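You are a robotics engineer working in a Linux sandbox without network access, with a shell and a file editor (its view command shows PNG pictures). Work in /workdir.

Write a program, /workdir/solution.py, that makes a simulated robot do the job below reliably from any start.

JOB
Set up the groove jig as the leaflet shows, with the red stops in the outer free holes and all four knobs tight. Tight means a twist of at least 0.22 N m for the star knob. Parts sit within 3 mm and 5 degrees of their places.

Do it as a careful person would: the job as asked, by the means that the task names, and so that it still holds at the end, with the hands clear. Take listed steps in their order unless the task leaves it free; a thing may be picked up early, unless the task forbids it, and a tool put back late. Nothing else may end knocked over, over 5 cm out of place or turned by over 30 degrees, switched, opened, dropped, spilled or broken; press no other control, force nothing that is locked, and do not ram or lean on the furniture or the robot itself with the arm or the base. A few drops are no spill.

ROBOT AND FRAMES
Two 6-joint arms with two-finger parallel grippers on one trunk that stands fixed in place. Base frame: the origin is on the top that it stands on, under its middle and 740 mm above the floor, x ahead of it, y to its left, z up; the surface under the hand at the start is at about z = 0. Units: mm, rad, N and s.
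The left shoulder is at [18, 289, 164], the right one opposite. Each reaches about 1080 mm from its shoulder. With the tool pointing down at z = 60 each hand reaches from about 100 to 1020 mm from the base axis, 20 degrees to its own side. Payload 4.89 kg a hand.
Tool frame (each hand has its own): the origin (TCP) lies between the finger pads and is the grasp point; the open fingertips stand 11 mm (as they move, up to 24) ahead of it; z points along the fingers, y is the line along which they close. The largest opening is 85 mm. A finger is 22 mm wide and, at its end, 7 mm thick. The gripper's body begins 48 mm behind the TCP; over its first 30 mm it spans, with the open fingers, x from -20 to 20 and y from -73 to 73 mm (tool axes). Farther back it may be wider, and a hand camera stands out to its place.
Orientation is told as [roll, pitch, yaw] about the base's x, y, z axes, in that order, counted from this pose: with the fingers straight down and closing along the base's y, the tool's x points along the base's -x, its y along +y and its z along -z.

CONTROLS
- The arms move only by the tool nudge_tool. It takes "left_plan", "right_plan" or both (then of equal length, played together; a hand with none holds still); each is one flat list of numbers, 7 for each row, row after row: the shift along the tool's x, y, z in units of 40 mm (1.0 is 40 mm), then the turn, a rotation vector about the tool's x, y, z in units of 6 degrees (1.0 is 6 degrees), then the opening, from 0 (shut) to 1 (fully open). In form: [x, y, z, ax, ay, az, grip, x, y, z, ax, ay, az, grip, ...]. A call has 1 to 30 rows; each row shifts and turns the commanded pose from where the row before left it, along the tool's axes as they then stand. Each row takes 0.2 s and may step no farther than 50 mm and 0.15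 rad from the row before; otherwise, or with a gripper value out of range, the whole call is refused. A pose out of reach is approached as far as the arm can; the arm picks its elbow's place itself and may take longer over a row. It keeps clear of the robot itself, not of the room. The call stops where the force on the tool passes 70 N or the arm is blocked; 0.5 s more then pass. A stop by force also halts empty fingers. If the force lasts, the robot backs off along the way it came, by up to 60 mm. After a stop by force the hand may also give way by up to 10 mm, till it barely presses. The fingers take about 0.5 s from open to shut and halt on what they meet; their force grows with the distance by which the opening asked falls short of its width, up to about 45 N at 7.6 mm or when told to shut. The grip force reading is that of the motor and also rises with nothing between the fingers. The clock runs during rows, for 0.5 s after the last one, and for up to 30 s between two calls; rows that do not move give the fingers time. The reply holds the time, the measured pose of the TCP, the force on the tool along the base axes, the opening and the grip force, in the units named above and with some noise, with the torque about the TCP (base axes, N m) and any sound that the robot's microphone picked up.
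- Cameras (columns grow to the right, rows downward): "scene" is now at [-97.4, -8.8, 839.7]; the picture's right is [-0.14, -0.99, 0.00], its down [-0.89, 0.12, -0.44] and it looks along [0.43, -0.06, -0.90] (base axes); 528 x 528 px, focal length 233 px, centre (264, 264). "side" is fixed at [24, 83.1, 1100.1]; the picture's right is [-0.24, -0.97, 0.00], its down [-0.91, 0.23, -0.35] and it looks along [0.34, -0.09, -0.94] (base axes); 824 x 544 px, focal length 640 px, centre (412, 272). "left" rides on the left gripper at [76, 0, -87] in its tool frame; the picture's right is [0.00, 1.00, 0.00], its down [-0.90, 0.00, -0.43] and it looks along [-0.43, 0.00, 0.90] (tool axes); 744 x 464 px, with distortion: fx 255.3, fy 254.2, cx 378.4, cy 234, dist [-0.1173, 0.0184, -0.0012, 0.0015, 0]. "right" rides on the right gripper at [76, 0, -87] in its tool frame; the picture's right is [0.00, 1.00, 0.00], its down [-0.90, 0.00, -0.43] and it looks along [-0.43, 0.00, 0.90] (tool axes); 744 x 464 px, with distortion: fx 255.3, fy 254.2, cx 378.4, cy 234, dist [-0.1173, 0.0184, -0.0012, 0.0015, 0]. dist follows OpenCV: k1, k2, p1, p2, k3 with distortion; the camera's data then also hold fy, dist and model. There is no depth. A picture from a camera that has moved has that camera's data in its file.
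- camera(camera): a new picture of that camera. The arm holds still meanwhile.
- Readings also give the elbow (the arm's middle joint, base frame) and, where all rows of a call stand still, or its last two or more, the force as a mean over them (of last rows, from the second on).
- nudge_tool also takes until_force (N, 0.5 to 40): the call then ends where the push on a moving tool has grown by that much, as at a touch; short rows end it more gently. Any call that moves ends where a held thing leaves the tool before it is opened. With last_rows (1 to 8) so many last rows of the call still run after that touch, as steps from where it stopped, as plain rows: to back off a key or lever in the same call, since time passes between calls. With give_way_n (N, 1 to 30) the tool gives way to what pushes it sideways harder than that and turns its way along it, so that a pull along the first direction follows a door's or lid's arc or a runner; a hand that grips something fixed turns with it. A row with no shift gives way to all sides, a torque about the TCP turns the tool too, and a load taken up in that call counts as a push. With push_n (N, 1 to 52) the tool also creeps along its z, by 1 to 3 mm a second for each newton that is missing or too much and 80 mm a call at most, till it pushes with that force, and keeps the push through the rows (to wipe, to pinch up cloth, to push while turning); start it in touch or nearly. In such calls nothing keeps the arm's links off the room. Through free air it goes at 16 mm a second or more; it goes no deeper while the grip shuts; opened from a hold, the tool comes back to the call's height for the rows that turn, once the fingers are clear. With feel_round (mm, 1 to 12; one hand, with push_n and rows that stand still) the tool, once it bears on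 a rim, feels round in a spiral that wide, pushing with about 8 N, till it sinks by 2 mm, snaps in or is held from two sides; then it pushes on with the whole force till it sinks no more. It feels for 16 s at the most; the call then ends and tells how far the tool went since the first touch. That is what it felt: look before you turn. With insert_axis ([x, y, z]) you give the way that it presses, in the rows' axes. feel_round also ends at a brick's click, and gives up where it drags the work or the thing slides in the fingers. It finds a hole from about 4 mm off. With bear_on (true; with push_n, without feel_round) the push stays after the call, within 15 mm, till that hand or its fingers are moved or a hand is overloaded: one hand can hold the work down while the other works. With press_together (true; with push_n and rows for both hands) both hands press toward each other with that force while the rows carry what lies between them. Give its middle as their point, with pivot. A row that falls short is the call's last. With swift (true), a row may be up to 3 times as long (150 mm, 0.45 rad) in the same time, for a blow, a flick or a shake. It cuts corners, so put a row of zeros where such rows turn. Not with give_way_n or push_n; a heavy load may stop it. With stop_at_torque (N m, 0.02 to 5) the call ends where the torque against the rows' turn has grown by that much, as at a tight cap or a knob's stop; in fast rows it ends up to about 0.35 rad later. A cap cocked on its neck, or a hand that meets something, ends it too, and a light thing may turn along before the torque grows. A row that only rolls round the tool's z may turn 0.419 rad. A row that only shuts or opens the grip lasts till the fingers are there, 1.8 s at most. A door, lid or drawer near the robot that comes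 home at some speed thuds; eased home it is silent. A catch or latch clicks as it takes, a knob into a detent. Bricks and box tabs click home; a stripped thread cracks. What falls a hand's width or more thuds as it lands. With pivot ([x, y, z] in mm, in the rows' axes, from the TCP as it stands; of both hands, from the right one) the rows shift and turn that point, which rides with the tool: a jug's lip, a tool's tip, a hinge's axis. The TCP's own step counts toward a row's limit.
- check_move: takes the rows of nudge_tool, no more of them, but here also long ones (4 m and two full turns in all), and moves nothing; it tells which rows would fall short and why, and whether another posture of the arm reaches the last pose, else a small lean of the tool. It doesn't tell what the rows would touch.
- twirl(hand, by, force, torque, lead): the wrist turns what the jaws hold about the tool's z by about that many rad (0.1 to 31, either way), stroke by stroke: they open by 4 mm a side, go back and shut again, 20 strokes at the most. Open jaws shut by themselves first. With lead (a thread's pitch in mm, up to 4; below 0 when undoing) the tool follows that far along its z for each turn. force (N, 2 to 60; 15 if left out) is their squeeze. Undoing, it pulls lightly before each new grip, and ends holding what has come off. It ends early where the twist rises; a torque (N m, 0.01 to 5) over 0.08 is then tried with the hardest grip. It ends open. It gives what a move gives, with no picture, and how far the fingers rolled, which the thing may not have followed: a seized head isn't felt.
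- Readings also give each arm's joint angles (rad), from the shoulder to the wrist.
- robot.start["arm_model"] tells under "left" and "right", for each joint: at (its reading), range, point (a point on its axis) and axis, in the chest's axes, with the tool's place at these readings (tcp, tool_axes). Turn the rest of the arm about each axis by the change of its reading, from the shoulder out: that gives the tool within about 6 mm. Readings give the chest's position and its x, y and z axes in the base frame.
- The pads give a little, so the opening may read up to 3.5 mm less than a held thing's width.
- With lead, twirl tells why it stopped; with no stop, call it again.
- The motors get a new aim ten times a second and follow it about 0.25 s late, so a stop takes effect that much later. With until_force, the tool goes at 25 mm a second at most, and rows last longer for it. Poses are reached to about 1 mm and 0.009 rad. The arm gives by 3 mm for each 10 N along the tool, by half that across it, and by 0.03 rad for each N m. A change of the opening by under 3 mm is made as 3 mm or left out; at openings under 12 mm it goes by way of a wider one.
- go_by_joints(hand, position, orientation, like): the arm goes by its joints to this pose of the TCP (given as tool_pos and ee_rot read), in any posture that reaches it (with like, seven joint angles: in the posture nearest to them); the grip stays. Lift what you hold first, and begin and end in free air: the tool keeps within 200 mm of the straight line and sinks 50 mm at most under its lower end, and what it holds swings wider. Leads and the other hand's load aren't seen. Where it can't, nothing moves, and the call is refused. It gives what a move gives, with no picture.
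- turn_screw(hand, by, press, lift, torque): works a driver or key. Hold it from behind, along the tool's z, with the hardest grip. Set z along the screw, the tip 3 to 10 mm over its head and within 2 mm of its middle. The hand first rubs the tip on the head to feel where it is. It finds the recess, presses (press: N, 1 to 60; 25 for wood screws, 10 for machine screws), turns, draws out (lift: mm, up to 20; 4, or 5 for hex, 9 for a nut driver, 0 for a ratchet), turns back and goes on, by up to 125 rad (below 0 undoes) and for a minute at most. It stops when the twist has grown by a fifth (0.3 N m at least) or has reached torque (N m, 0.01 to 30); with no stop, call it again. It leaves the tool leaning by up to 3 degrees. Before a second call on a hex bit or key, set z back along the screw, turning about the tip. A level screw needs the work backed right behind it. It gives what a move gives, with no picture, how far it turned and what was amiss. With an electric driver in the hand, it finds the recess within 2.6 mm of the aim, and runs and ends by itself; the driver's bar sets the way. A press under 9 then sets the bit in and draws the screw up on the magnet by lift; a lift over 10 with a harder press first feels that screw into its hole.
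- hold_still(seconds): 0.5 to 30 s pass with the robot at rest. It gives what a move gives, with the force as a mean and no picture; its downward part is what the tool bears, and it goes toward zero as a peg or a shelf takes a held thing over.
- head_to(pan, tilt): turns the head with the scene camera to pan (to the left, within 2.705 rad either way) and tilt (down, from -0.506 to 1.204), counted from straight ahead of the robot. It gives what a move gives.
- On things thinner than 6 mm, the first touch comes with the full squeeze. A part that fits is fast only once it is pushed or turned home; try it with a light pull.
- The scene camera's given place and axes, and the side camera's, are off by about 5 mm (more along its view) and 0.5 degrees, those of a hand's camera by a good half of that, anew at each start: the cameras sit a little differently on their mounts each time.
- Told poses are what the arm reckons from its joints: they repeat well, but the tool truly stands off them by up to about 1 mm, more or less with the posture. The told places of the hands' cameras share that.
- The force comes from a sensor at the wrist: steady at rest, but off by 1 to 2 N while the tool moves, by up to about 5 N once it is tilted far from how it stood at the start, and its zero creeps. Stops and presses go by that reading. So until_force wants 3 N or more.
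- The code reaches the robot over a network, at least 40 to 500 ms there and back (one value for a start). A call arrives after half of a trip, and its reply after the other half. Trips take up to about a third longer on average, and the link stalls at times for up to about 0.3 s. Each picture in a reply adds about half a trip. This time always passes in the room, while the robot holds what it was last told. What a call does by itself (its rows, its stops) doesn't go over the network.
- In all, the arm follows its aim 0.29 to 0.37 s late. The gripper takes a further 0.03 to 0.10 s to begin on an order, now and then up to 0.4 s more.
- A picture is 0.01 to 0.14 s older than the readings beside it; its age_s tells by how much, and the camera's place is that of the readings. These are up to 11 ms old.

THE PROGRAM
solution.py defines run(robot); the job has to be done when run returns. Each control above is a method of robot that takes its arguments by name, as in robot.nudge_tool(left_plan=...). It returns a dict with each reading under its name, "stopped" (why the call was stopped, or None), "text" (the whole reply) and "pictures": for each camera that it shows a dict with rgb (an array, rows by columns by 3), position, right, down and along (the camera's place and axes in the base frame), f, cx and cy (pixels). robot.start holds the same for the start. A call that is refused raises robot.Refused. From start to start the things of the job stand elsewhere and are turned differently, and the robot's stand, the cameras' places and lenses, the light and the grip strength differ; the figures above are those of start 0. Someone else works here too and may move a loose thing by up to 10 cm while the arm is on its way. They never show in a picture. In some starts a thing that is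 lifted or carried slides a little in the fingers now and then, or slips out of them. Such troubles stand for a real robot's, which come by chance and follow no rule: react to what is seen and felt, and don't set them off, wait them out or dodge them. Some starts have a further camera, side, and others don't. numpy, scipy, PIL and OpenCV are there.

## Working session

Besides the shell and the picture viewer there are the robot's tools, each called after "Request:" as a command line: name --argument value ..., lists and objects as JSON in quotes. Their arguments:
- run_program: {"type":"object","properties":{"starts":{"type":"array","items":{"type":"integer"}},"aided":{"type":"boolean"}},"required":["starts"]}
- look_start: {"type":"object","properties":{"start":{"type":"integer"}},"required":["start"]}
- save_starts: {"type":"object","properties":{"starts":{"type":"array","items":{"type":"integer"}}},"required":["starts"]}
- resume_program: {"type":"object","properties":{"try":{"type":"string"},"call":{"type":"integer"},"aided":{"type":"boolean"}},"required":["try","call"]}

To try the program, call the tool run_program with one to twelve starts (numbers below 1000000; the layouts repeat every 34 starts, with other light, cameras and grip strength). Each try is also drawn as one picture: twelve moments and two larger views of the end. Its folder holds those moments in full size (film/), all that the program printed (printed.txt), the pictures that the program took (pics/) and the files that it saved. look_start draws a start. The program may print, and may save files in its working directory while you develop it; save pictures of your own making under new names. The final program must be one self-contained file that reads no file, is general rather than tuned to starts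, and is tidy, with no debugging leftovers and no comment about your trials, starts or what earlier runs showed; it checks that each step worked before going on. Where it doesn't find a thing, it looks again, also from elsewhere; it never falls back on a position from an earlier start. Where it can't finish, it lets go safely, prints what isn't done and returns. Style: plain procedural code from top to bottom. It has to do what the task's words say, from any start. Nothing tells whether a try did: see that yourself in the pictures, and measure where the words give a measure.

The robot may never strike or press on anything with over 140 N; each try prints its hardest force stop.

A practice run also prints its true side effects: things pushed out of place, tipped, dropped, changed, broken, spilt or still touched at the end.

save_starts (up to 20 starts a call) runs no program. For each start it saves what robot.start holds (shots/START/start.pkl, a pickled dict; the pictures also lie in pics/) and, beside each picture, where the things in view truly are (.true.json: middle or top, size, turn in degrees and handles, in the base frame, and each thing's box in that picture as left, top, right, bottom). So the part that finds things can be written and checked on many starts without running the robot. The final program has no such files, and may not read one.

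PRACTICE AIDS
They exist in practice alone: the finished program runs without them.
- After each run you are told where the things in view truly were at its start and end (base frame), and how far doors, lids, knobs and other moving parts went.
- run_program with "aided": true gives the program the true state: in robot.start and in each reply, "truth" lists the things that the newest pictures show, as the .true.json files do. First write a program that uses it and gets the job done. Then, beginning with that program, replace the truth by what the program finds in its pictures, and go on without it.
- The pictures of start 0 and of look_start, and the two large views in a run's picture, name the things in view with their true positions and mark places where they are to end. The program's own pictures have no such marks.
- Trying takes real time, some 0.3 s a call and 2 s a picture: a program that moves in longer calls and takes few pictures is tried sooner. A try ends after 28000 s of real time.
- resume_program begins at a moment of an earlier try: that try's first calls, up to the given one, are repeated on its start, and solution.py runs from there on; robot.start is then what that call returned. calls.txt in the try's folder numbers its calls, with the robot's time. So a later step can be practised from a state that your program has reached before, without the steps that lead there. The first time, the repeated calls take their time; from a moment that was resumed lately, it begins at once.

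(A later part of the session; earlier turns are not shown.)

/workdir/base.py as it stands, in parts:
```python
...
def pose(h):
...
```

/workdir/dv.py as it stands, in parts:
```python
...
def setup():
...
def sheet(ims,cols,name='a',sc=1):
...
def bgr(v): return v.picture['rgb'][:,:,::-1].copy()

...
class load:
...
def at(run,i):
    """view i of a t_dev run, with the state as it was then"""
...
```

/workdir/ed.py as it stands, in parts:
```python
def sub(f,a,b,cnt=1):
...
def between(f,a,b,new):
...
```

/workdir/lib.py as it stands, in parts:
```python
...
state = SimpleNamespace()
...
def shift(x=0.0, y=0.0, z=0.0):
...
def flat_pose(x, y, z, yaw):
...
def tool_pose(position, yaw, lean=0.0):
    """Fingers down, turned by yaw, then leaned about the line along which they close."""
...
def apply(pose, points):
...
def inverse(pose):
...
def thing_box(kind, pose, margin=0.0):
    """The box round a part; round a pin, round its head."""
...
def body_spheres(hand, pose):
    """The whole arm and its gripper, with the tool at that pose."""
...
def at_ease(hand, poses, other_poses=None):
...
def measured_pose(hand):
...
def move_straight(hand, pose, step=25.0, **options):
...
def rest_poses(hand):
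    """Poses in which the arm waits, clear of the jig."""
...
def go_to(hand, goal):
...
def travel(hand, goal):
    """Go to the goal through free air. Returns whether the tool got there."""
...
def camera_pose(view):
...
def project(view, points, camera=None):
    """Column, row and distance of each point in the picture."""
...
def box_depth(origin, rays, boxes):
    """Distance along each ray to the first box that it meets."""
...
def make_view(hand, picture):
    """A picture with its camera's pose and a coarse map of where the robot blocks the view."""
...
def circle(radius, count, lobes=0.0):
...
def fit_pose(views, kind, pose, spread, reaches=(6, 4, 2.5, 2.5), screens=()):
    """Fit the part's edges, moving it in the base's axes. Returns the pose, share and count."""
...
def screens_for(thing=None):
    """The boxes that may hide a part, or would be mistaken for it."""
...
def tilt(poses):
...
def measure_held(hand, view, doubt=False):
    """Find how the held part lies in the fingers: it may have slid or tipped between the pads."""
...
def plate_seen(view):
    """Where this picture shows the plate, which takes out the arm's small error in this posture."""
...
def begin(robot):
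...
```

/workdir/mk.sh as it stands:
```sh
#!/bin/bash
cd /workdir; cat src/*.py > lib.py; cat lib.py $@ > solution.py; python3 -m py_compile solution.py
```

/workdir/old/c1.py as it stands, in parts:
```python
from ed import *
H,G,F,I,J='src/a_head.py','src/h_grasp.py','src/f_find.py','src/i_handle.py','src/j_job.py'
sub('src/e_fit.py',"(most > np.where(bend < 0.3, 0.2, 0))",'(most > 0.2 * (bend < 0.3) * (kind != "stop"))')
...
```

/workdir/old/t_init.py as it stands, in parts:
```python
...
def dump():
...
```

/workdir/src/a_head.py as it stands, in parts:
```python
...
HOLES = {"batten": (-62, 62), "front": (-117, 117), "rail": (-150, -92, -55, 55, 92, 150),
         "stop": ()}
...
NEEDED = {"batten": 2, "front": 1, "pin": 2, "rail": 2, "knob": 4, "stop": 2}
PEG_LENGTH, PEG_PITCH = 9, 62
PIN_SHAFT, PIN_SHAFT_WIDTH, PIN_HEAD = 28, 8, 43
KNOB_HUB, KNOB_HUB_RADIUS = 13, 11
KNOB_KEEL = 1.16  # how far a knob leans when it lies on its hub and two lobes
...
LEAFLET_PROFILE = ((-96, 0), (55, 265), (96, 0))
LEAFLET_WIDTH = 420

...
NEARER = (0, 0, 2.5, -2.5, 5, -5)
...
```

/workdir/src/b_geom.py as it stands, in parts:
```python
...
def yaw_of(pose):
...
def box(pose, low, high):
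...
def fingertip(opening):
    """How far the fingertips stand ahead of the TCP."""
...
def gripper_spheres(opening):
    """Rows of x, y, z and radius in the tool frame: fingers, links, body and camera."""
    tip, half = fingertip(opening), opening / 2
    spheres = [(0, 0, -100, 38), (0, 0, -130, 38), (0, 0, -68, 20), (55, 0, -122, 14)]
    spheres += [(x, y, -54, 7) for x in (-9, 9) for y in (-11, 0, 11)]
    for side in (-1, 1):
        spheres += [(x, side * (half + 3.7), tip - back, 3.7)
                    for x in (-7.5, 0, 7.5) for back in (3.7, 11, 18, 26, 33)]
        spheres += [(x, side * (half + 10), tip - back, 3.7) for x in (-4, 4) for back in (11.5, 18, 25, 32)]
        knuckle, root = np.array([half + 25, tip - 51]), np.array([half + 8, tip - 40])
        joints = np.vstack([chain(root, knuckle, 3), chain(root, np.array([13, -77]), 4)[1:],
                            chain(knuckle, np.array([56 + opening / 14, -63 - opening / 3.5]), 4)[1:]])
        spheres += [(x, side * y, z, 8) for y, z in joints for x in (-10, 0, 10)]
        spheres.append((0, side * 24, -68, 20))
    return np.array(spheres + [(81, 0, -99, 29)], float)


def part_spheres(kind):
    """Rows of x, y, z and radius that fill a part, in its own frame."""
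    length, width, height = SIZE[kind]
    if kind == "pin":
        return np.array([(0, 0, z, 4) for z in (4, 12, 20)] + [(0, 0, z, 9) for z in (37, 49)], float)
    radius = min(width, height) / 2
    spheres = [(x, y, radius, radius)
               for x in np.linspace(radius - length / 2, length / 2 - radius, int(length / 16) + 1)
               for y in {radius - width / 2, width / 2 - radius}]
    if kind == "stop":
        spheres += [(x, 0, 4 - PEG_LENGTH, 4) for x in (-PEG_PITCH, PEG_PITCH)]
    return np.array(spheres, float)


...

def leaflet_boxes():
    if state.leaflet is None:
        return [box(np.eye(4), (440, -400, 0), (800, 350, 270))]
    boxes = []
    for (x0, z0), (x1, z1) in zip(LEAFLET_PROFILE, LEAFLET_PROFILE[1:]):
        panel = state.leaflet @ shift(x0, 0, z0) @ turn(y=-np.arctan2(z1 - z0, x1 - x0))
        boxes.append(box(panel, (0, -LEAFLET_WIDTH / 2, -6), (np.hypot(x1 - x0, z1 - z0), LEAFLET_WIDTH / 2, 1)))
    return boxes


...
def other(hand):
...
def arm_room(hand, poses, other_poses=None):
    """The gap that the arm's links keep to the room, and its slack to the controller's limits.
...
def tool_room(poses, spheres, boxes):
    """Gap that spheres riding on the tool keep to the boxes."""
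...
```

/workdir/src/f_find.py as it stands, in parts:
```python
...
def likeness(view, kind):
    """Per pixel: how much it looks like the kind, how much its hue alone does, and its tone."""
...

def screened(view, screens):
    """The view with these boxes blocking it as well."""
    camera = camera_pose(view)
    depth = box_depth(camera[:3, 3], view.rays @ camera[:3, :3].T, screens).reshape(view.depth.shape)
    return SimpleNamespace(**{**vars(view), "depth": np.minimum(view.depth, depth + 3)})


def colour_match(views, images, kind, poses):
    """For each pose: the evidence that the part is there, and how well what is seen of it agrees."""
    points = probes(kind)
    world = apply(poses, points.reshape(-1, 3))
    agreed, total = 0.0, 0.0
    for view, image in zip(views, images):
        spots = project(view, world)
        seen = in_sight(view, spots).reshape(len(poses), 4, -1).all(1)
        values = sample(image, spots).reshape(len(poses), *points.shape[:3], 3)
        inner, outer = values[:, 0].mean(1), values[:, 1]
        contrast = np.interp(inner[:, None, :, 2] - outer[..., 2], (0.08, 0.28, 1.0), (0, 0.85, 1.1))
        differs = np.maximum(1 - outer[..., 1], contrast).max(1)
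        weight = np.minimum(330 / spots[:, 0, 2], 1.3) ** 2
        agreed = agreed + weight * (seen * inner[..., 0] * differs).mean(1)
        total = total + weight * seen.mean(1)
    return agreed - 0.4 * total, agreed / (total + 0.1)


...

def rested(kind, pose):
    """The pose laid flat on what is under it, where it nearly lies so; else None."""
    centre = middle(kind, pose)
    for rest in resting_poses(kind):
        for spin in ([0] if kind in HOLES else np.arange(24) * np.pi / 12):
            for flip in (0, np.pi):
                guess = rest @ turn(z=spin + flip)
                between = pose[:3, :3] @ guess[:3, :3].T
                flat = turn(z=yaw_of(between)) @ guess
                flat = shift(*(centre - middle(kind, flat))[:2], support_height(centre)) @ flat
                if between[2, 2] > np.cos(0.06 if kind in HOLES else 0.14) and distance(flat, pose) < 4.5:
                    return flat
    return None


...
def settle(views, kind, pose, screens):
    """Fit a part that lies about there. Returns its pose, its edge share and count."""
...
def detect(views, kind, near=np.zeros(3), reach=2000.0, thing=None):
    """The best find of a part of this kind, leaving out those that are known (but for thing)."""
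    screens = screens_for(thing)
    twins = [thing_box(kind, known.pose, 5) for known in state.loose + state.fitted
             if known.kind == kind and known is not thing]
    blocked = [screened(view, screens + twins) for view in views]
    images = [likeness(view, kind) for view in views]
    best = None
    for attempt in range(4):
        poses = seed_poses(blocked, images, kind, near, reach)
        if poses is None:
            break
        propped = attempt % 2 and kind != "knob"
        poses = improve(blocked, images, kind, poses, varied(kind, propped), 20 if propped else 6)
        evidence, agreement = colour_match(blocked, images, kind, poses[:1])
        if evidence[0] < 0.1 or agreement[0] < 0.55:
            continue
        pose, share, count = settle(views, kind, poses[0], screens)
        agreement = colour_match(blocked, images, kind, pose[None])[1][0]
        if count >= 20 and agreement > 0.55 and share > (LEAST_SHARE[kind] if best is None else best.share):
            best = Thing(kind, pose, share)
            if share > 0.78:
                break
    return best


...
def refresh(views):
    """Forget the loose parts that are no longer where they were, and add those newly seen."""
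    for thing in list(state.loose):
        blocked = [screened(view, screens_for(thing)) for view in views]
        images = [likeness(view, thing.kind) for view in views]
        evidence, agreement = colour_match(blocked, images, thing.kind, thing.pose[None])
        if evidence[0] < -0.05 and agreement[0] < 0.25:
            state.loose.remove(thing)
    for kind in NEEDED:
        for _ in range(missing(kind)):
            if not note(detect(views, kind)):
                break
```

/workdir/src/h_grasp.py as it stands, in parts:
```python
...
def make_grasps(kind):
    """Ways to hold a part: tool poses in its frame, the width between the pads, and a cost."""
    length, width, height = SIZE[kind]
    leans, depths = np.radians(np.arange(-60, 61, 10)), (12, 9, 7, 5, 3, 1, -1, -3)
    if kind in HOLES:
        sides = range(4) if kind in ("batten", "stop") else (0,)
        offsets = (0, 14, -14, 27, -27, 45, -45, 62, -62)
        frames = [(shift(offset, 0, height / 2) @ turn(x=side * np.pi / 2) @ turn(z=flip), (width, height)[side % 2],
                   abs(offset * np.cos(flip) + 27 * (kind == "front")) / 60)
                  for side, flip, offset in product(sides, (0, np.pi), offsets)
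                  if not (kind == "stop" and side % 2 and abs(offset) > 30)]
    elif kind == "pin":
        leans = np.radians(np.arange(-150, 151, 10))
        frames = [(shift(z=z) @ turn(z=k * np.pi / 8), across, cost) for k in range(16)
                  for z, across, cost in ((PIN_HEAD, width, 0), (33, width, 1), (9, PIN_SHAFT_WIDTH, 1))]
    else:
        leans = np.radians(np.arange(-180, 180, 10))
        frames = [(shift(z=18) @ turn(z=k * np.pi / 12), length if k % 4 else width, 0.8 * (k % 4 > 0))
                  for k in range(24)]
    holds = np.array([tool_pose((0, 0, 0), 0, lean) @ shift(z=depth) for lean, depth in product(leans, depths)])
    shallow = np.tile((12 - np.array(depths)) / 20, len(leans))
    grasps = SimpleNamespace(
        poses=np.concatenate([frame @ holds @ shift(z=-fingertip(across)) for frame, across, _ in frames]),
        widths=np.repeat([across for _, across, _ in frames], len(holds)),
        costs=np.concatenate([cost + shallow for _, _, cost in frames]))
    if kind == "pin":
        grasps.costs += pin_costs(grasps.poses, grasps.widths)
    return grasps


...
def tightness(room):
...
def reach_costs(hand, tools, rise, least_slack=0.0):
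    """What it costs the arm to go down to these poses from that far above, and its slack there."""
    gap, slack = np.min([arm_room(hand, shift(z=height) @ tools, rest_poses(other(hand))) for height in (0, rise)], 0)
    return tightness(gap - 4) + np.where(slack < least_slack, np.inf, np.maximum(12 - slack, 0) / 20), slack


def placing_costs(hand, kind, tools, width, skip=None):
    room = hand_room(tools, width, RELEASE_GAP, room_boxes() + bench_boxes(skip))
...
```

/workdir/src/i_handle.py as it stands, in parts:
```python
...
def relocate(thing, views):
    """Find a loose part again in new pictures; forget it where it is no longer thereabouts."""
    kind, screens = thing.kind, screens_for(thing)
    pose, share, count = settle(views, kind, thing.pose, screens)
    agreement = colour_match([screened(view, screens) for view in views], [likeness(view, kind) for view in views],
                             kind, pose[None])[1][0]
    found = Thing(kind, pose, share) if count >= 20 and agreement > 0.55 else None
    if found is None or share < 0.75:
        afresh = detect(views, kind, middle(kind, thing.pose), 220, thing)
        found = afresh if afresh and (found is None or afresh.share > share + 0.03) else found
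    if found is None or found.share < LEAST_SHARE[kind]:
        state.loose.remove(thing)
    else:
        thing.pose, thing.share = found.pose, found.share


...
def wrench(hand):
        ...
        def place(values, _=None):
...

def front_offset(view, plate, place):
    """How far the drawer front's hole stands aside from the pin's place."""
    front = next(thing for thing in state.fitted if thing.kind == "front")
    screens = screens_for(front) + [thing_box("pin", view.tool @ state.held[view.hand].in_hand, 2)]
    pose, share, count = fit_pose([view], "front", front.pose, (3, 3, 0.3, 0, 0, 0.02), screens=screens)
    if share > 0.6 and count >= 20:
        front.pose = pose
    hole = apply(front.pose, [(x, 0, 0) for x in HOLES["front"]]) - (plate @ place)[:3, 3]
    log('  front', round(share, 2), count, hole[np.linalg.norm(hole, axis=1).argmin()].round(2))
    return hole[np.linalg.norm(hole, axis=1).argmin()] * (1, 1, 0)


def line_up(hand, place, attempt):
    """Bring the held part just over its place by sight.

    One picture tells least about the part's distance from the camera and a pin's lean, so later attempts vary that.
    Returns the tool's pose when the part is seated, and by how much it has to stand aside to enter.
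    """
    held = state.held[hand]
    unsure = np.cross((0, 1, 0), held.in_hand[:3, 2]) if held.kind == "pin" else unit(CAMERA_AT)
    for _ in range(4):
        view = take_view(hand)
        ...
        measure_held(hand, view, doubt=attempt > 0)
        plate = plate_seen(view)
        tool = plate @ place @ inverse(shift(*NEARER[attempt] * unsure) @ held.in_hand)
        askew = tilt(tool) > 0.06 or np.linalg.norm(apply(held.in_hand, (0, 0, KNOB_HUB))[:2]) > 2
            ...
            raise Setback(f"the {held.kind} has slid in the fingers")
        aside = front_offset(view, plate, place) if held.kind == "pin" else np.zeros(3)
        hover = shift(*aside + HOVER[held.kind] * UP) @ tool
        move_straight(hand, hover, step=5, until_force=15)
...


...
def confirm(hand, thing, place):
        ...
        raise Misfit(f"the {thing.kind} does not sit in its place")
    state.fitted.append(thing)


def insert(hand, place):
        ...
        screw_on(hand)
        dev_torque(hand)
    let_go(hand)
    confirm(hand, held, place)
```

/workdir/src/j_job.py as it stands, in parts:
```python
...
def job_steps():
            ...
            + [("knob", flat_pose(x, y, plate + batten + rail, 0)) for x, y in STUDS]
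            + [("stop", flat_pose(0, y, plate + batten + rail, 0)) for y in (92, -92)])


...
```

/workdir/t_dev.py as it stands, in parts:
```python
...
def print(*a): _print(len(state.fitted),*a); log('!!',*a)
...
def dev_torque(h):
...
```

```bash
cd /workdir && python3 -c "
import cv2,numpy as np
for f in ['runs/023_start277/film/06_255s.png','runs/023_start277/film/05_204s.png','start0/pics/000_side.png']: print(cv2.imread(f).shape)
a=cv2.imread('runs/023_start277/film/06_255s.png');b=cv2.imread('runs/023_start277/film/02_87s.png')
cv2.imwrite('pics/a.png',np.hstack([a,b]))
"; sed -n 193,215p runs/023_start277/calls.txt
```

```text
(400, 640, 3)
(400, 640, 3)
(544, 824, 3)
193 277.1 s camera
194 279.3 s nudge_tool
195 279.5 s check_move
196 284.7 s nudge_tool
197 284.8 s check_move
198 286.0 s nudge_tool
199 286.1 s camera
200 287.4 s nudge_tool
201 287.5 s camera
202 290.4 s nudge_tool
203 293.4 s nudge_tool
204 294.7 s nudge_tool
205 296.6 s nudge_tool
206 296.8 s check_move
207 301.4 s nudge_tool
208 302.3 s nudge_tool
209 302.3 s camera
210 304.4 s nudge_tool
211 304.5 s camera
212 305.9 s nudge_tool
213 305.9 s camera
214 307.3 s nudge_tool
215 307.4 s camera
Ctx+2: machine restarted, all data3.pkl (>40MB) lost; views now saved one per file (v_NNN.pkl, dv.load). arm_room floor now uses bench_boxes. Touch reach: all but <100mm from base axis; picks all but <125
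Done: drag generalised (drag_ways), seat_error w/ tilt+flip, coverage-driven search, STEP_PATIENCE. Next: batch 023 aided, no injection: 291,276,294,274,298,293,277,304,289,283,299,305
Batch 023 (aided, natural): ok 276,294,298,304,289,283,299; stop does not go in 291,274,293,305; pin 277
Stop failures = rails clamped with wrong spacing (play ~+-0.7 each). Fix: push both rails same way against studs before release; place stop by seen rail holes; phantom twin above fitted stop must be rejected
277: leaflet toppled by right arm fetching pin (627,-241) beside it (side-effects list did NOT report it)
```

View /workdir/start0/pics/000_side.png

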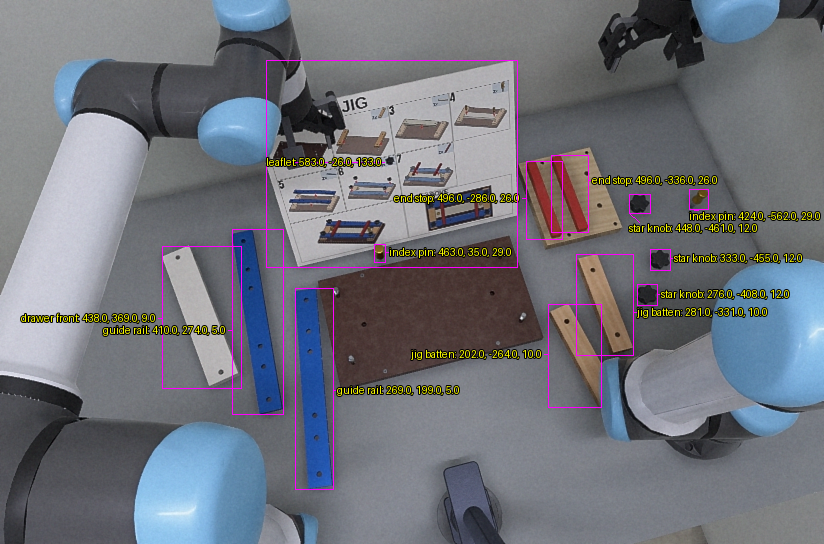

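```bash
cd /workdir && cat > t_look.py <<'E'
import pickle
def log(*a): print(*a)
def run(robot):
    begin(robot)
    out=[]
    # right hand vertical in front, left camera looks at it from the side
    move_straight("right", shift(z=30)@state.aim["right"])
    move_straight("left", shift(z=60)@state.aim["left"])
    print(travel("right", tool_pose((330,-230,330),0)))
    best=None
    for yaw in (-1.57,-1.3,-1.9):
        for lean in (-1.1,-0.9,1.1,0.9):
            p=tool_pose((330,-40,400),yaw,lean)
            sight=p[:3,:3]@[-0.43,0,0.9]
            if sight[1]<-0.85 and at_ease("left",p[None])[0] and best is None: best=p
    print(best)
    print(go_to("left",best))
    for yaw in (0,0.8,1.57,2.4,-0.8,-1.57):
        print(go_to("right", tool_pose((330,-230,330),yaw)))
        pic=robot.camera(camera="left")["pictures"]["left"]
        out.append((pic,{k:x for k,x in state.reply.items() if k!='pictures'}))
    pickle.dump(out,open('look.pkl','wb'))
E
./mk.sh t_look.py
```

```text
(no output)
```

Request:
run_program --starts '[0]' --aided true

```text
start 0: the program ran to its end; ended at 29 s after 24 calls; force stops 0; side effects: none; picture: runs/024_start0/film.png
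truly, at the start (base frame, mm): drawer front middle [438.0, 369.0, 9.0], turned -169.0 degrees; jig batten middle [202.0, -264.0, 10.0], turned -81.0 degrees; guide rail middle [269.0, 199.0, 5.0], turned -7.0 degrees; end stop middle [496.0, -286.0, 26.0], turned -90.0 degrees; index pin middle [463.0, 35.0, 29.0], turned -97.0 degrees; jig batten middle [281.0, -331.0, 10.0], turned -90.0 degrees; guide rail middle [410.0, 274.0, 5.0], turned -1.0 degrees; end stop middle [496.0, -336.0, 26.0], turned -90.0 degrees; index pin middle [424.0, -562.0, 29.0], turned -120.0 degrees; star knob middle [448.0, -461.0, 12.0], turned 70.0 degrees; star knob middle [333.0, -455.0, 12.0], turned 162.0 degrees; star knob middle [276.0, -408.0, 12.0], turned -87.0 degrees; leaflet middle [583.0, -26.0, 133.0], turned -90.0 degrees
truly, at the end (base frame, mm): drawer front middle [438.0, 369.0, 9.0], turned -169.0 degrees; jig batten middle [202.0, -264.0, 10.0], turned -81.0 degrees; guide rail middle [269.0, 199.0, 5.0], turned -7.0 degrees; end stop middle [496.0, -286.0, 26.0], turned -90.0 degrees; index pin middle [463.0, 35.0, 29.0], turned -97.0 degrees; jig batten middle [281.0, -331.0, 10.0], turned -90.0 degrees; guide rail middle [410.0, 274.0, 5.0], turned -1.0 degrees; end stop middle [496.0, -336.0, 26.0], turned -90.0 degrees; index pin middle [424.0, -562.0, 29.0], turned -120.0 degrees; star knob middle [448.0, -461.0, 12.0], turned 70.0 degrees; star knob middle [333.0, -455.0, 12.0], turned 162.0 degrees; star knob middle [210.0, -522.0, 12.0], turned -120.0 degrees; star knob middle [276.0, -408.0, 12.0], turned -87.0 degrees; leaflet middle [583.0, -26.0, 133.0], turned -90.0 degrees
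True
[[-3.61210707e-04  9.99999683e-01  7.09692226e-04  3.30000000e+02]
 [ 4.53595978e-01  7.96326711e-04 -8.91207077e-01 -4.00000000e+01]
 [-8.91207360e-01  0.00000000e+00 -4.53596121e-01  4.00000000e+02]
 [ 0.00000000e+00  0.00000000e+00  0.00000000e+00  1.00000000e+00]]
True
True
True
True
True
True
True
```

```bash
cd /workdir && cat > lk.py <<'E'
from dv import *
setup(); ims=[]
for pic,rep in pickle.load(open('runs/024_start0/look.pkl','rb')):
    state.reply=rep; v=make_view('left',pic); sc=2
    im=cv2.resize(bgr(v),None,fx=sc,fy=sc,interpolation=cv2.INTER_CUBIC)
    im=(255*(im/255.)**.6).astype(np.uint8)
    T=measured_pose('right'); c,r=body_spheres('right',T)
    for (u,w,d),R in zip(project(v,c),r):
        if R>13 and d<420: cv2.circle(im,(int(u*sc),int(w*sc)),int(R/d*255*sc),(0,255,0),1)
    u,w,_=project(v,apply(T,(0,0,-100)))
    ims.append(cv2.getRectSubPix(im,(480,640),(u*sc,w*sc)))
sheet(ims,3)
E
python3 lk.py
```

```text
(no output)
```

View /workdir/pics/a.png

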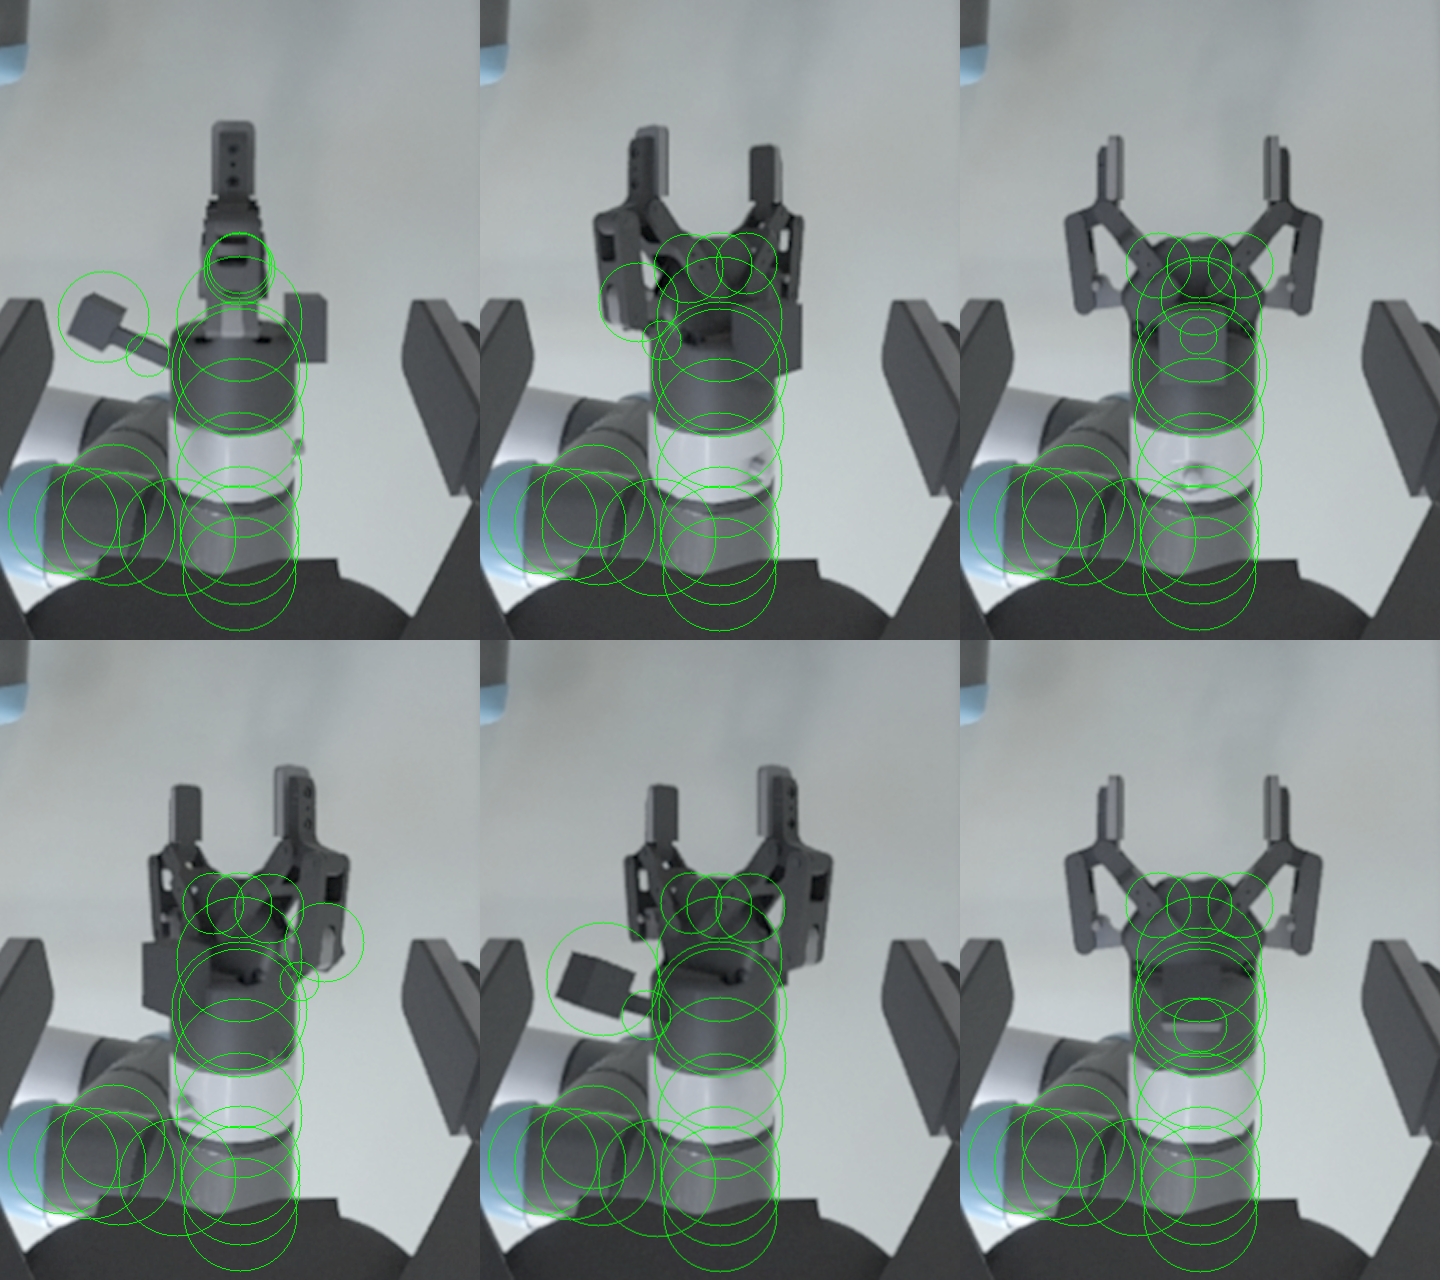

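```bash
cd /workdir && cat > e1.py <<'E'
from dv import *
import sys
np.set_printoptions(suppress=True,linewidth=170)
lib.log=lambda *a:None
for d in sorted(glob.glob('/workdir/runs/%s_*'%sys.argv[1])):
    r=os.path.basename(d); D=load(d); L=open(d+'/log.txt').read().split('\n')
    i0=[i for i,l in enumerate(L) if re.match(r'# \d+ stop',l)]
    if not i0: continue
    out=0
    for k in range(i0[0],len(L)-3):
        if L[k+1].startswith('  held') and L[k+3].startswith('  lower') and out<4:
            i=int(re.findall(r'view (\d+)',L[k])[-1]); v=at(r,i); h=state.held[v.hand]; out+=1
            measure_held(v.hand,v); P=plate_seen(v); s=''
            y=92*np.sign(apply(inverse(state.plate),v.tool[:3,3])[1])
            for t in state.fitted:
                if t.kind!='rail': continue
                scr=screens_for(t)+[thing_box('stop',v.tool@h.in_hand,2)]
                x=62*np.sign(apply(inverse(state.plate),t.pose[:3,3])[0])
                p,sh,n=fit_pose([v],'rail',state.plate@flat_pose(x,0,37,np.pi/2),(1,1,.1,0,0,.004),(4,2.5,2),scr)
                s+=' | %.2f %3d %s'%(sh,n,(apply(inverse(state.plate)@p,(y,0,0))[:2]-(x,y)).round(1))
            print(r[-3:],i,v.hand[0],'off %.0f'%h.in_hand[0,3],'tilt %.2f'%tilt(v.tool),'plate',(P-state.plate)[:2,3].round(1),s,'OK' if L[k+4].startswith('  seat') else 'circ' if L[k+5].startswith('  seat') else 'NO',flush=True)
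E
python3 e1.py 023
```

```text
274 98 r off 27 tilt 0.01 plate [ 0.2 -0. ]  | 0.93 105 [ 0.9 -0.4] | 0.99  99 [0.5 0.2] OK
274 111 l off 55 tilt 0.36 plate [-0.1 -0. ]  | 0.90  45 [ 0.5 -0.2] | 0.94 108 [0.1 0.2] NO
274 112 l off 55 tilt 0.35 plate [-0.1  0.1]  | 0.96  48 [ 0.5 -0.1] | 0.93 108 [-0.   0.3] NO
274 113 l off 55 tilt 0.35 plate [-0.1  0.1]  | 0.92  46 [ 0.5 -0. ] | 0.93 108 [-0.   0.3] NO
276 98 r off 27 tilt 0.00 plate [ 0. -0.]  | 0.91 101 [-0.2  0.1] | 0.99  99 [-0.5 -0. ] OK
276 107 l off 54 tilt 0.36 plate [0. 0.]  | 0.94  46 [0.6 0. ] | 0.93 111 [ 0.5 -0.1] NO
276 108 l off 54 tilt 0.36 plate [0. 0.]  | 0.92  45 [ 0.5 -0. ] | 0.93 111 [ 0.5 -0.1] NO
276 109 l off 54 tilt 0.35 plate [0. 0.]  | 0.98  48 [0.5 0. ] | 0.93 110 [ 0.4 -0.1] circ
283 117 r off 27 tilt 0.01 plate [0.3 0. ]  | 0.95 107 [ 0.7 -0.3] | 1.00  98 [ 0.2 -0.3] OK
283 123 r off -46 tilt 0.02 plate [0. 0.]  | 0.62  14 [ 0.2 -0. ] | 0.95  93 [-0.2  0.3] OK
289 98 r off 27 tilt 0.00 plate [-0. -0.]  | 0.89 102 [ 0.2 -0.7] | 0.85  84 [-0.6 -0.6] OK
289 104 r off -27 tilt 0.02 plate [0. 0.]  | 0.91  46 [-0.1 -0. ] | 0.99  55 [-0.3  0.2] OK
291 104 r off 26 tilt 0.00 plate [0.4 0. ]  | 0.93 107 [ 0.5 -0.3] | 1.00  68 [-0.3  0.2] OK
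291 110 r off -26 tilt 0.01 plate [-0.1  0. ]  | 0.97  40 [0.2 0. ] | 0.99  55 [-0.5  0.4] NO
291 111 r off -27 tilt 0.01 plate [-0.2  0. ]  | 0.93  42 [0.1 0. ] | 0.99  55 [-0.5  0.3] NO
291 112 r off -27 tilt 0.01 plate [-0.1  0. ]  | 0.93  38 [ 0.1 -0. ] | 0.99  55 [-0.5  0.3] NO
293 95 r off 27 tilt 0.00 plate [0.3 0. ]  | 0.86  98 [ 0.2 -0.3] | 1.00  98 [0.1 0. ] OK
293 101 r off 27 tilt 0.00 plate [-0.2 -0. ]  | 0.86  75 [-0.3 -0.2] | 0.95  75 [0.2 0.5] NO
293 102 r off 27 tilt 0.01 plate [0. 0.]  | 0.85  73 [-0.3 -0.2] | 0.94  73 [0.4 0.6] NO
293 103 r off 27 tilt 0.00 plate [0. 0.]  | 0.88  77 [-0.  -0.2] | 0.94  74 [0.4 0.5] NO
294 100 r off 26 tilt 0.02 plate [0.4 0. ]  | 0.86  97 [ 0.2 -0.3] | 1.00  99 [-0.3 -0.9] circ
294 109 l off 56 tilt 0.34 plate [0. 0.]  | 0.80  40 [-0.1  0.3] | 0.86 101 [-1.1 -0.1] OK
298 96 r off -27 tilt 0.01 plate [0. 0.]  | 0.85  67 [ 0.7 -0.5] | 1.00  76 [-0.3  0.1] OK
298 104 r off -28 tilt 0.01 plate [0. 0.]  | 0.93  48 [-0.3  0. ] | 0.99  55 [-0.8  0.3] circ
299 103 r off 26 tilt 0.00 plate [0.4 0. ]  | 0.94 106 [ 0.3 -0.3] | 1.00 100 [ 0.7 -0.8] NO
299 104 r off 27 tilt 0.00 plate [0.3 0. ]  | 0.96 110 [ 0.2 -0.4] | 0.99  99 [ 0.7 -0.8] NO
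299 105 r off 27 tilt 0.00 plate [ 0.2 -0. ]  | 0.95 109 [ 0.2 -0.5] | 0.97  97 [ 0.6 -0.8] NO
299 106 r off 27 tilt 0.00 plate [0.4 0. ]  | 0.95 110 [ 0.1 -0.2] | 1.00  99 [ 0.7 -0.6] OK
304 97 r off 27 tilt 0.01 plate [ 0.1 -0. ]  | 0.96 110 [1. 0.] | 1.00 100 [0.1 0.3] OK
304 103 r off 27 tilt 0.01 plate [0.1 0. ]  | 0.85  74 [1.  0.4] | 0.99  77 [0.5 0.7] OK
305 87 r off 26 tilt 0.01 plate [ 0.3 -0. ]  | 0.97 111 [ 1.2 -0.3] | 0.99  99 [0.6 0. ] OK
305 93 r off -27 tilt 0.01 plate [0. 0.]  | 0.90  45 [0.9 0.2] | 0.99  55 [0.2 0.3] NO
305 94 r off -27 tilt 0.02 plate [0. 0.]  | 0.94  47 [0.9 0.3] | 0.99  55 [0.1 0.3] NO
305 95 r off -27 tilt 0.02 plate [0. 0.]  | 0.83  42 [0.9 0.2] | 0.99  55 [0.2 0.4] NO
```

```bash
cd /workdir && cat > /tmp/p.py <<'E'
from ed import *
sub('src/b_geom.py','''    """Rows of x, y, z and radius in the tool frame: fingers, links, body and camera."""
    tip, half = fingertip(opening), opening / 2
    spheres = [(0, 0, -100, 38), (0, 0, -130, 38), (0, 0, -68, 20), (55, 0, -122, 14)]
''','''    """Rows of x, y, z and radius in the tool frame: body, camera, the box opposite it, fingers and links."""
    tip, half = fingertip(opening), opening / 2
    spheres = [(0, 0, -100, 38), (0, 0, -130, 38), (0, 0, -68, 20), (55, 0, -122, 14), (81, 0, -99, 29)]
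    spheres += [(-45, y, z, 17) for y in (-7, 7) for z in (-95, -116)] + [(-40, 0, -182, 10)]
''')
sub('src/b_geom.py','''    return np.array(spheres + [(81, 0, -99, 29)], float)''','''    return np.array(spheres, float)''')
sub('src/b_geom.py','''def leaflet_boxes():
    if state.leaflet is None:''','''def leaflet_boxes():
    """The leaflet's two panels, with a margin at their free edges."""
    if state.leaflet is None:''')
sub('src/b_geom.py','''    boxes = []
    for (x0''','''    boxes, half = [], LEAFLET_WIDTH / 2 + LEAFLET_MARGIN
    for (x0''')
sub('src/b_geom.py','''box(panel, (0, -LEAFLET_WIDTH / 2, -6), (np.hypot(x1 - x0, z1 - z0), LEAFLET_WIDTH / 2, 1))''',
 '''box(panel, (0, -half, -6), (np.hypot(x1 - x0, z1 - z0) + LEAFLET_MARGIN, half, 1))''')
sub('src/a_head.py','LEAFLET_WIDTH = 420','LEAFLET_WIDTH, LEAFLET_MARGIN = 420, 6')
sub('src/a_head.py','PEG_LENGTH, PEG_PITCH = 9, 62\n','PEG_LENGTH, PEG_PITCH = 9, 62\nRAIL_PLAY = 0.7\n')
sub('src/h_grasp.py','''    """What it costs the arm to go down to these poses from that far above, and its slack there."""
    gap, slack = np.min([arm_room(hand, shift(z=height) @ tools, rest_poses(other(hand))) for height in (0, rise)], 0)
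    return tightness(gap - 4) + np.where(slack < least_slack, np.inf, np.maximum(12 - slack, 0) / 20), slack
''','''    """What it costs the arm to go down to these poses from that far above, and its slack there."""
    gap, slack = np.min([arm_room(hand, shift(z=height) @ tools, rest_poses(other(hand))) for height in (0, rise)], 0)
    berth = np.minimum(gap, tool_room(tools, gripper_spheres(40), leaflet_boxes()))
    costs = tightness(gap - 4) + (30 - berth) / 50 + np.maximum(12 - slack, 0) / 20
    return np.where(slack < least_slack, np.inf, costs), slack
''')
sub('src/h_grasp.py','''abs(offset * np.cos(flip) + 27 * (kind == "front")) / 60)''','''abs(offset * np.cos(flip) + 27 * (kind in ("front", "stop"))) / 60)''')
# twins
between('src/f_find.py','def screened(','def colour_match','''def screened(view, screens, masks=()):
    """The view, blocked behind the screening boxes and wherever it shows the masking ones."""
    camera = camera_pose(view)
    depth, masked = (box_depth(camera[:3, 3], view.rays @ camera[:3, :3].T, boxes).reshape(view.depth.shape)
                     for boxes in (screens, masks))
    depth = np.where(np.isfinite(masked), 0, np.minimum(view.depth, depth + 3))
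    return SimpleNamespace(**{**vars(view), "depth": depth})


''')
sub('src/f_find.py','''def rested(kind, pose):''','''def blocked_views(views, kind, thing=None):
    """The views without what is hidden and without the known parts of this kind, but for thing."""
    twins = [thing_box(kind, known.pose, 3) for known in state.loose + state.fitted
             if known.kind == kind and known is not thing]
    return [screened(view, screens_for(thing), twins) for view in views]


def rested(kind, pose):''')
sub('src/f_find.py','''    screens = screens_for(thing)
    twins = [thing_box(kind, known.pose, 5) for known in state.loose + state.fitted
             if known.kind == kind and known is not thing]
    blocked = [screened(view, screens + twins) for view in views]
''','''    screens, blocked = screens_for(thing), blocked_views(views, kind, thing)
''')
sub('src/f_find.py','''        blocked = [screened(view, screens_for(thing)) for view in views]
''','''        blocked = blocked_views(views, thing.kind, thing)
''')
sub('src/i_handle.py','''    agreement = colour_match([screened(view, screens) for view in views], [likeness(view, kind) for view in views],
                             kind, pose[None])[1][0]
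''','''    images = [likeness(view, kind) for view in views]
    agreement = colour_match(blocked_views(views, kind, thing), images, kind, pose[None])[1][0]
''')
sub('src/i_handle.py','''    kind, screens = thing.kind, screens_for(thing)
    pose, share, count = settle(views, kind, thing.pose, screens)''','''    kind = thing.kind
    pose, share, count = settle(views, kind, thing.pose, screens_for(thing))''')
between('src/i_handle.py','def front_offset(','def line_up(','''def hole_offset(view, kind, pegs):
    """How far the holes in the fitted parts of this kind stand aside from these points, on average."""
    held = state.held[view.hand]
    offsets, weights = [], []
    for part in [thing for thing in state.fitted if thing.kind == kind]:
        screens = screens_for(part) + [thing_box(held.kind, view.tool @ held.in_hand, 2)]
        pose, share, count = fit_pose([view], kind, part.pose, (2, 2, 0.2, 0, 0, 0.01), screens=screens)
        if share > 0.6 and count >= 20:
            part.pose = pose
        holes = (apply(part.pose, [(x, 0, 0) for x in HOLES[kind]])[:, None] - pegs).reshape(-1, 3) * (1, 1, 0)
        offsets.append(holes[np.linalg.norm(holes, axis=1).argmin()])
        weights.append(count + 1)
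    log('  holes', weights, np.round(offsets, 1)[:, :2].tolist())
    return np.average(offsets, 0, weights)


''')
between('src/i_handle.py','        plate = plate_seen(view)\n        tool = plate','        askew =','''        seat, aside = plate_seen(view) @ place, np.zeros(3)
        if held.kind == "pin":
            aside = hole_offset(view, "front", seat[:3, 3])
        elif held.kind == "stop":
            seat = shift(*hole_offset(view, "rail", apply(seat, [(-PEG_PITCH, 0, 0), (PEG_PITCH, 0, 0)]))) @ seat
        tool = seat @ inverse(shift(*NEARER[attempt] * unsure) @ held.in_hand)
''')
sub('src/i_handle.py','''        aside = front_offset(view, plate, place) if held.kind == "pin" else np.zeros(3)
''','')
sub('src/i_handle.py','''    state.fitted.append(thing)
''','''    thing.pose = flat_pose(*thing.pose[:2, 3], place[2, 3], yaw_of(thing.pose))
    state.fitted.append(thing)
''')
sub('src/i_handle.py','''        dev_torque(hand)
''','''        dev_torque(hand)
    elif held.kind == "rail":
        # Both rails bear on the same side of their studs, so that they are as far apart as a stop's pegs.
        move_straight(hand, shift(*-3 * state.plate[:3, 0]) @ state.aim[hand], step=1)
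        log('  snug', (measured_pose(hand) - tool)[:3, 3].round(1), wrench(hand))
''')
sub('src/j_job.py','flat_pose(0, y, plate + batten + rail, 0)) for y in (92, -92)','flat_pose(-RAIL_PLAY, y, plate + batten + rail, 0)) for y in (92, -92)')
E
python3 /tmp/p.py 2>&1 | tail -3; cp /tmp/p.py p.py; python3 p.py; rm p.py; ./mk.sh t_dev.py; grep -n -B6 -A6 "STOP" runs/023_start299/log.txt | cut -c1-190 | head -60
```

```text
45-  lower None [ 0.2 -0.4 -0.1] [-0.7  -0.3   0.7   0.06 -0.09 -0.01]
46-  lower None [ 0.2 -0.1  0.2] [ 0.    0.   -0.2   0.   -0.01 -0.01]
47-  seat stopped in row 8 (ri [0.6 0.2 0.2] [ 0.    1.   -0.1  -0.08  0.    0.  ] [view 39] [view 40]
48-  plate 1.0 46 [0.32 0.   0.07] -0.0
49-  seated 0.76 66 [ 0.25 -0.05  1.1 ] [1.1 1.1] False
50-# 172 pin t=239 real=328
51:  STOP 175 stopped in row 24 (right hand): the force on the tool passed its limit at 70 N (the readings are from after the stop); the commanded pose is now the m
52-  NO WAY right [ 697. -317.  110.] stopped in row 24 (right hand): the force on the tool passed its limit at 70 N (the readings are from after the stop); the commanded pose is now the mea
53-!! Trying again: the right hand found no way to the pin. [view 41] [view 42]
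54-pick pin right [ 697. -317.    0.] 0.76 [ 0.4  0.4 -0. ] 0.008 tilt 0.17 cost 0.33
55-  grasp 17.1 [-0.7  1.4 -0.6] [0.2, 0.9, 0.6] [view 43]
56-  held 0.76 0.76 [-0.3  -0.36 -0.75] [ 0.002  0.007 -0.   ]
57-  plate 0.97 66 [-0.18  0.01  0.01] 0.4
--
75-  seat stopped in row 7 (le [-0.1 -0.1  0.9] [ 0.1   0.   -2.9  -0.05 -0.02 -0.07] [view 51] [view 52]
76-  plate 0.84 48 [ 0.47  0.   -0.08] -0.3
77-  seated 0.88 213 [-0.12 -0.38  0.54] [0.6 0.8] False
78-# 234 rail t=325 real=409 [view 53] [view 54]
79-pick rail left [407. 536.  -0.] 0.99 [-0.3  0.3  0.2] 0.002 tilt 0.0 cost 0.52
80-  grasp 38.1 [0.3 0.7 0.3] [0.2, -0.6, 0.3]
81:  STOP 248 stopped in row 18 (left hand): the held thing left the tool; the commanded pose is now the measured one
82-  NO WAY left [334.  23. 114.] stopped in row 18 (left hand): the held thing left the tool; the commanded pose is now the measured one
83-!! Trying again: the rail slipped out of the left hand.
84-SEARCH rail 36 [view 55] [view 56] [view 57] [view 58]
85-k(416,-464,12|1.00|0.82) k(294,-398,12|1.00|0.90) k(211,-383,12|1.00|0.84) k(193,-510,12|1.00|0.86) s(546,-236,30|1.00|0.89) s(546,-286,30|1.00|0.95) r(284,3,20|0.96|0.66) [view 59] [view
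86-pick rail left [286.   3.  15.] 0.99 [-8.6 57.1 -2.9] 0.005 tilt 0.28 cost 0.86
87-!! Trying again: the rail does not lie as it was thought to. [view 61] [view 62]Traceback (most recent call last):
  File "/workdir/p.py", line 2, in <module>
    sub('src/b_geom.py','''    """Rows of x, y, z and radius in the tool frame: fingers, links, body and camera."""
    ~~~^^^^^^^^^^^^^^^^^^^^^^^^^^^^^^^^^^^^^^^^^^^^^^^^^^^^^^^^^^^^^^^^^^^^^^^^^^^^^^^^^^^^^^^^^^^^^^^^^^^^^^^^^^^^
        tip, half = fingertip(opening), opening / 2
        ^^^^^^^^^^^^^^^^^^^^^^^^^^^^^^^^^^^^^^^^^^^
    ...<4 lines>...
        spheres += [(-45, y, z, 17) for y in (-7, 7) for z in (-95, -116)] + [(-40, 0, -182, 10)]
        ^^^^^^^^^^^^^^^^^^^^^^^^^^^^^^^^^^^^^^^^^^^^^^^^^^^^^^^^^^^^^^^^^^^^^^^^^^^^^^^^^^^^^^^^^
    ''')
    ^^^^
  File "/workdir/ed.py", line 2, in sub
    s=open(f).read(); assert s.count(a)>=1,(f,a); open(f,'w').write(s.replace(a,b,cnt))
                             ^^^^^^^^^^^^^
AssertionError: ('src/b_geom.py', '    """Rows of x, y, z and radius in the tool frame: fingers, links, body and camera."""\n    tip, half = fingertip(opening), opening / 2\n    spheres = [(0, 0, -100, 38), (0, 0, -130, 38), (0, 0, -68, 20), (55, 0, -122, 14)]\n')
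```

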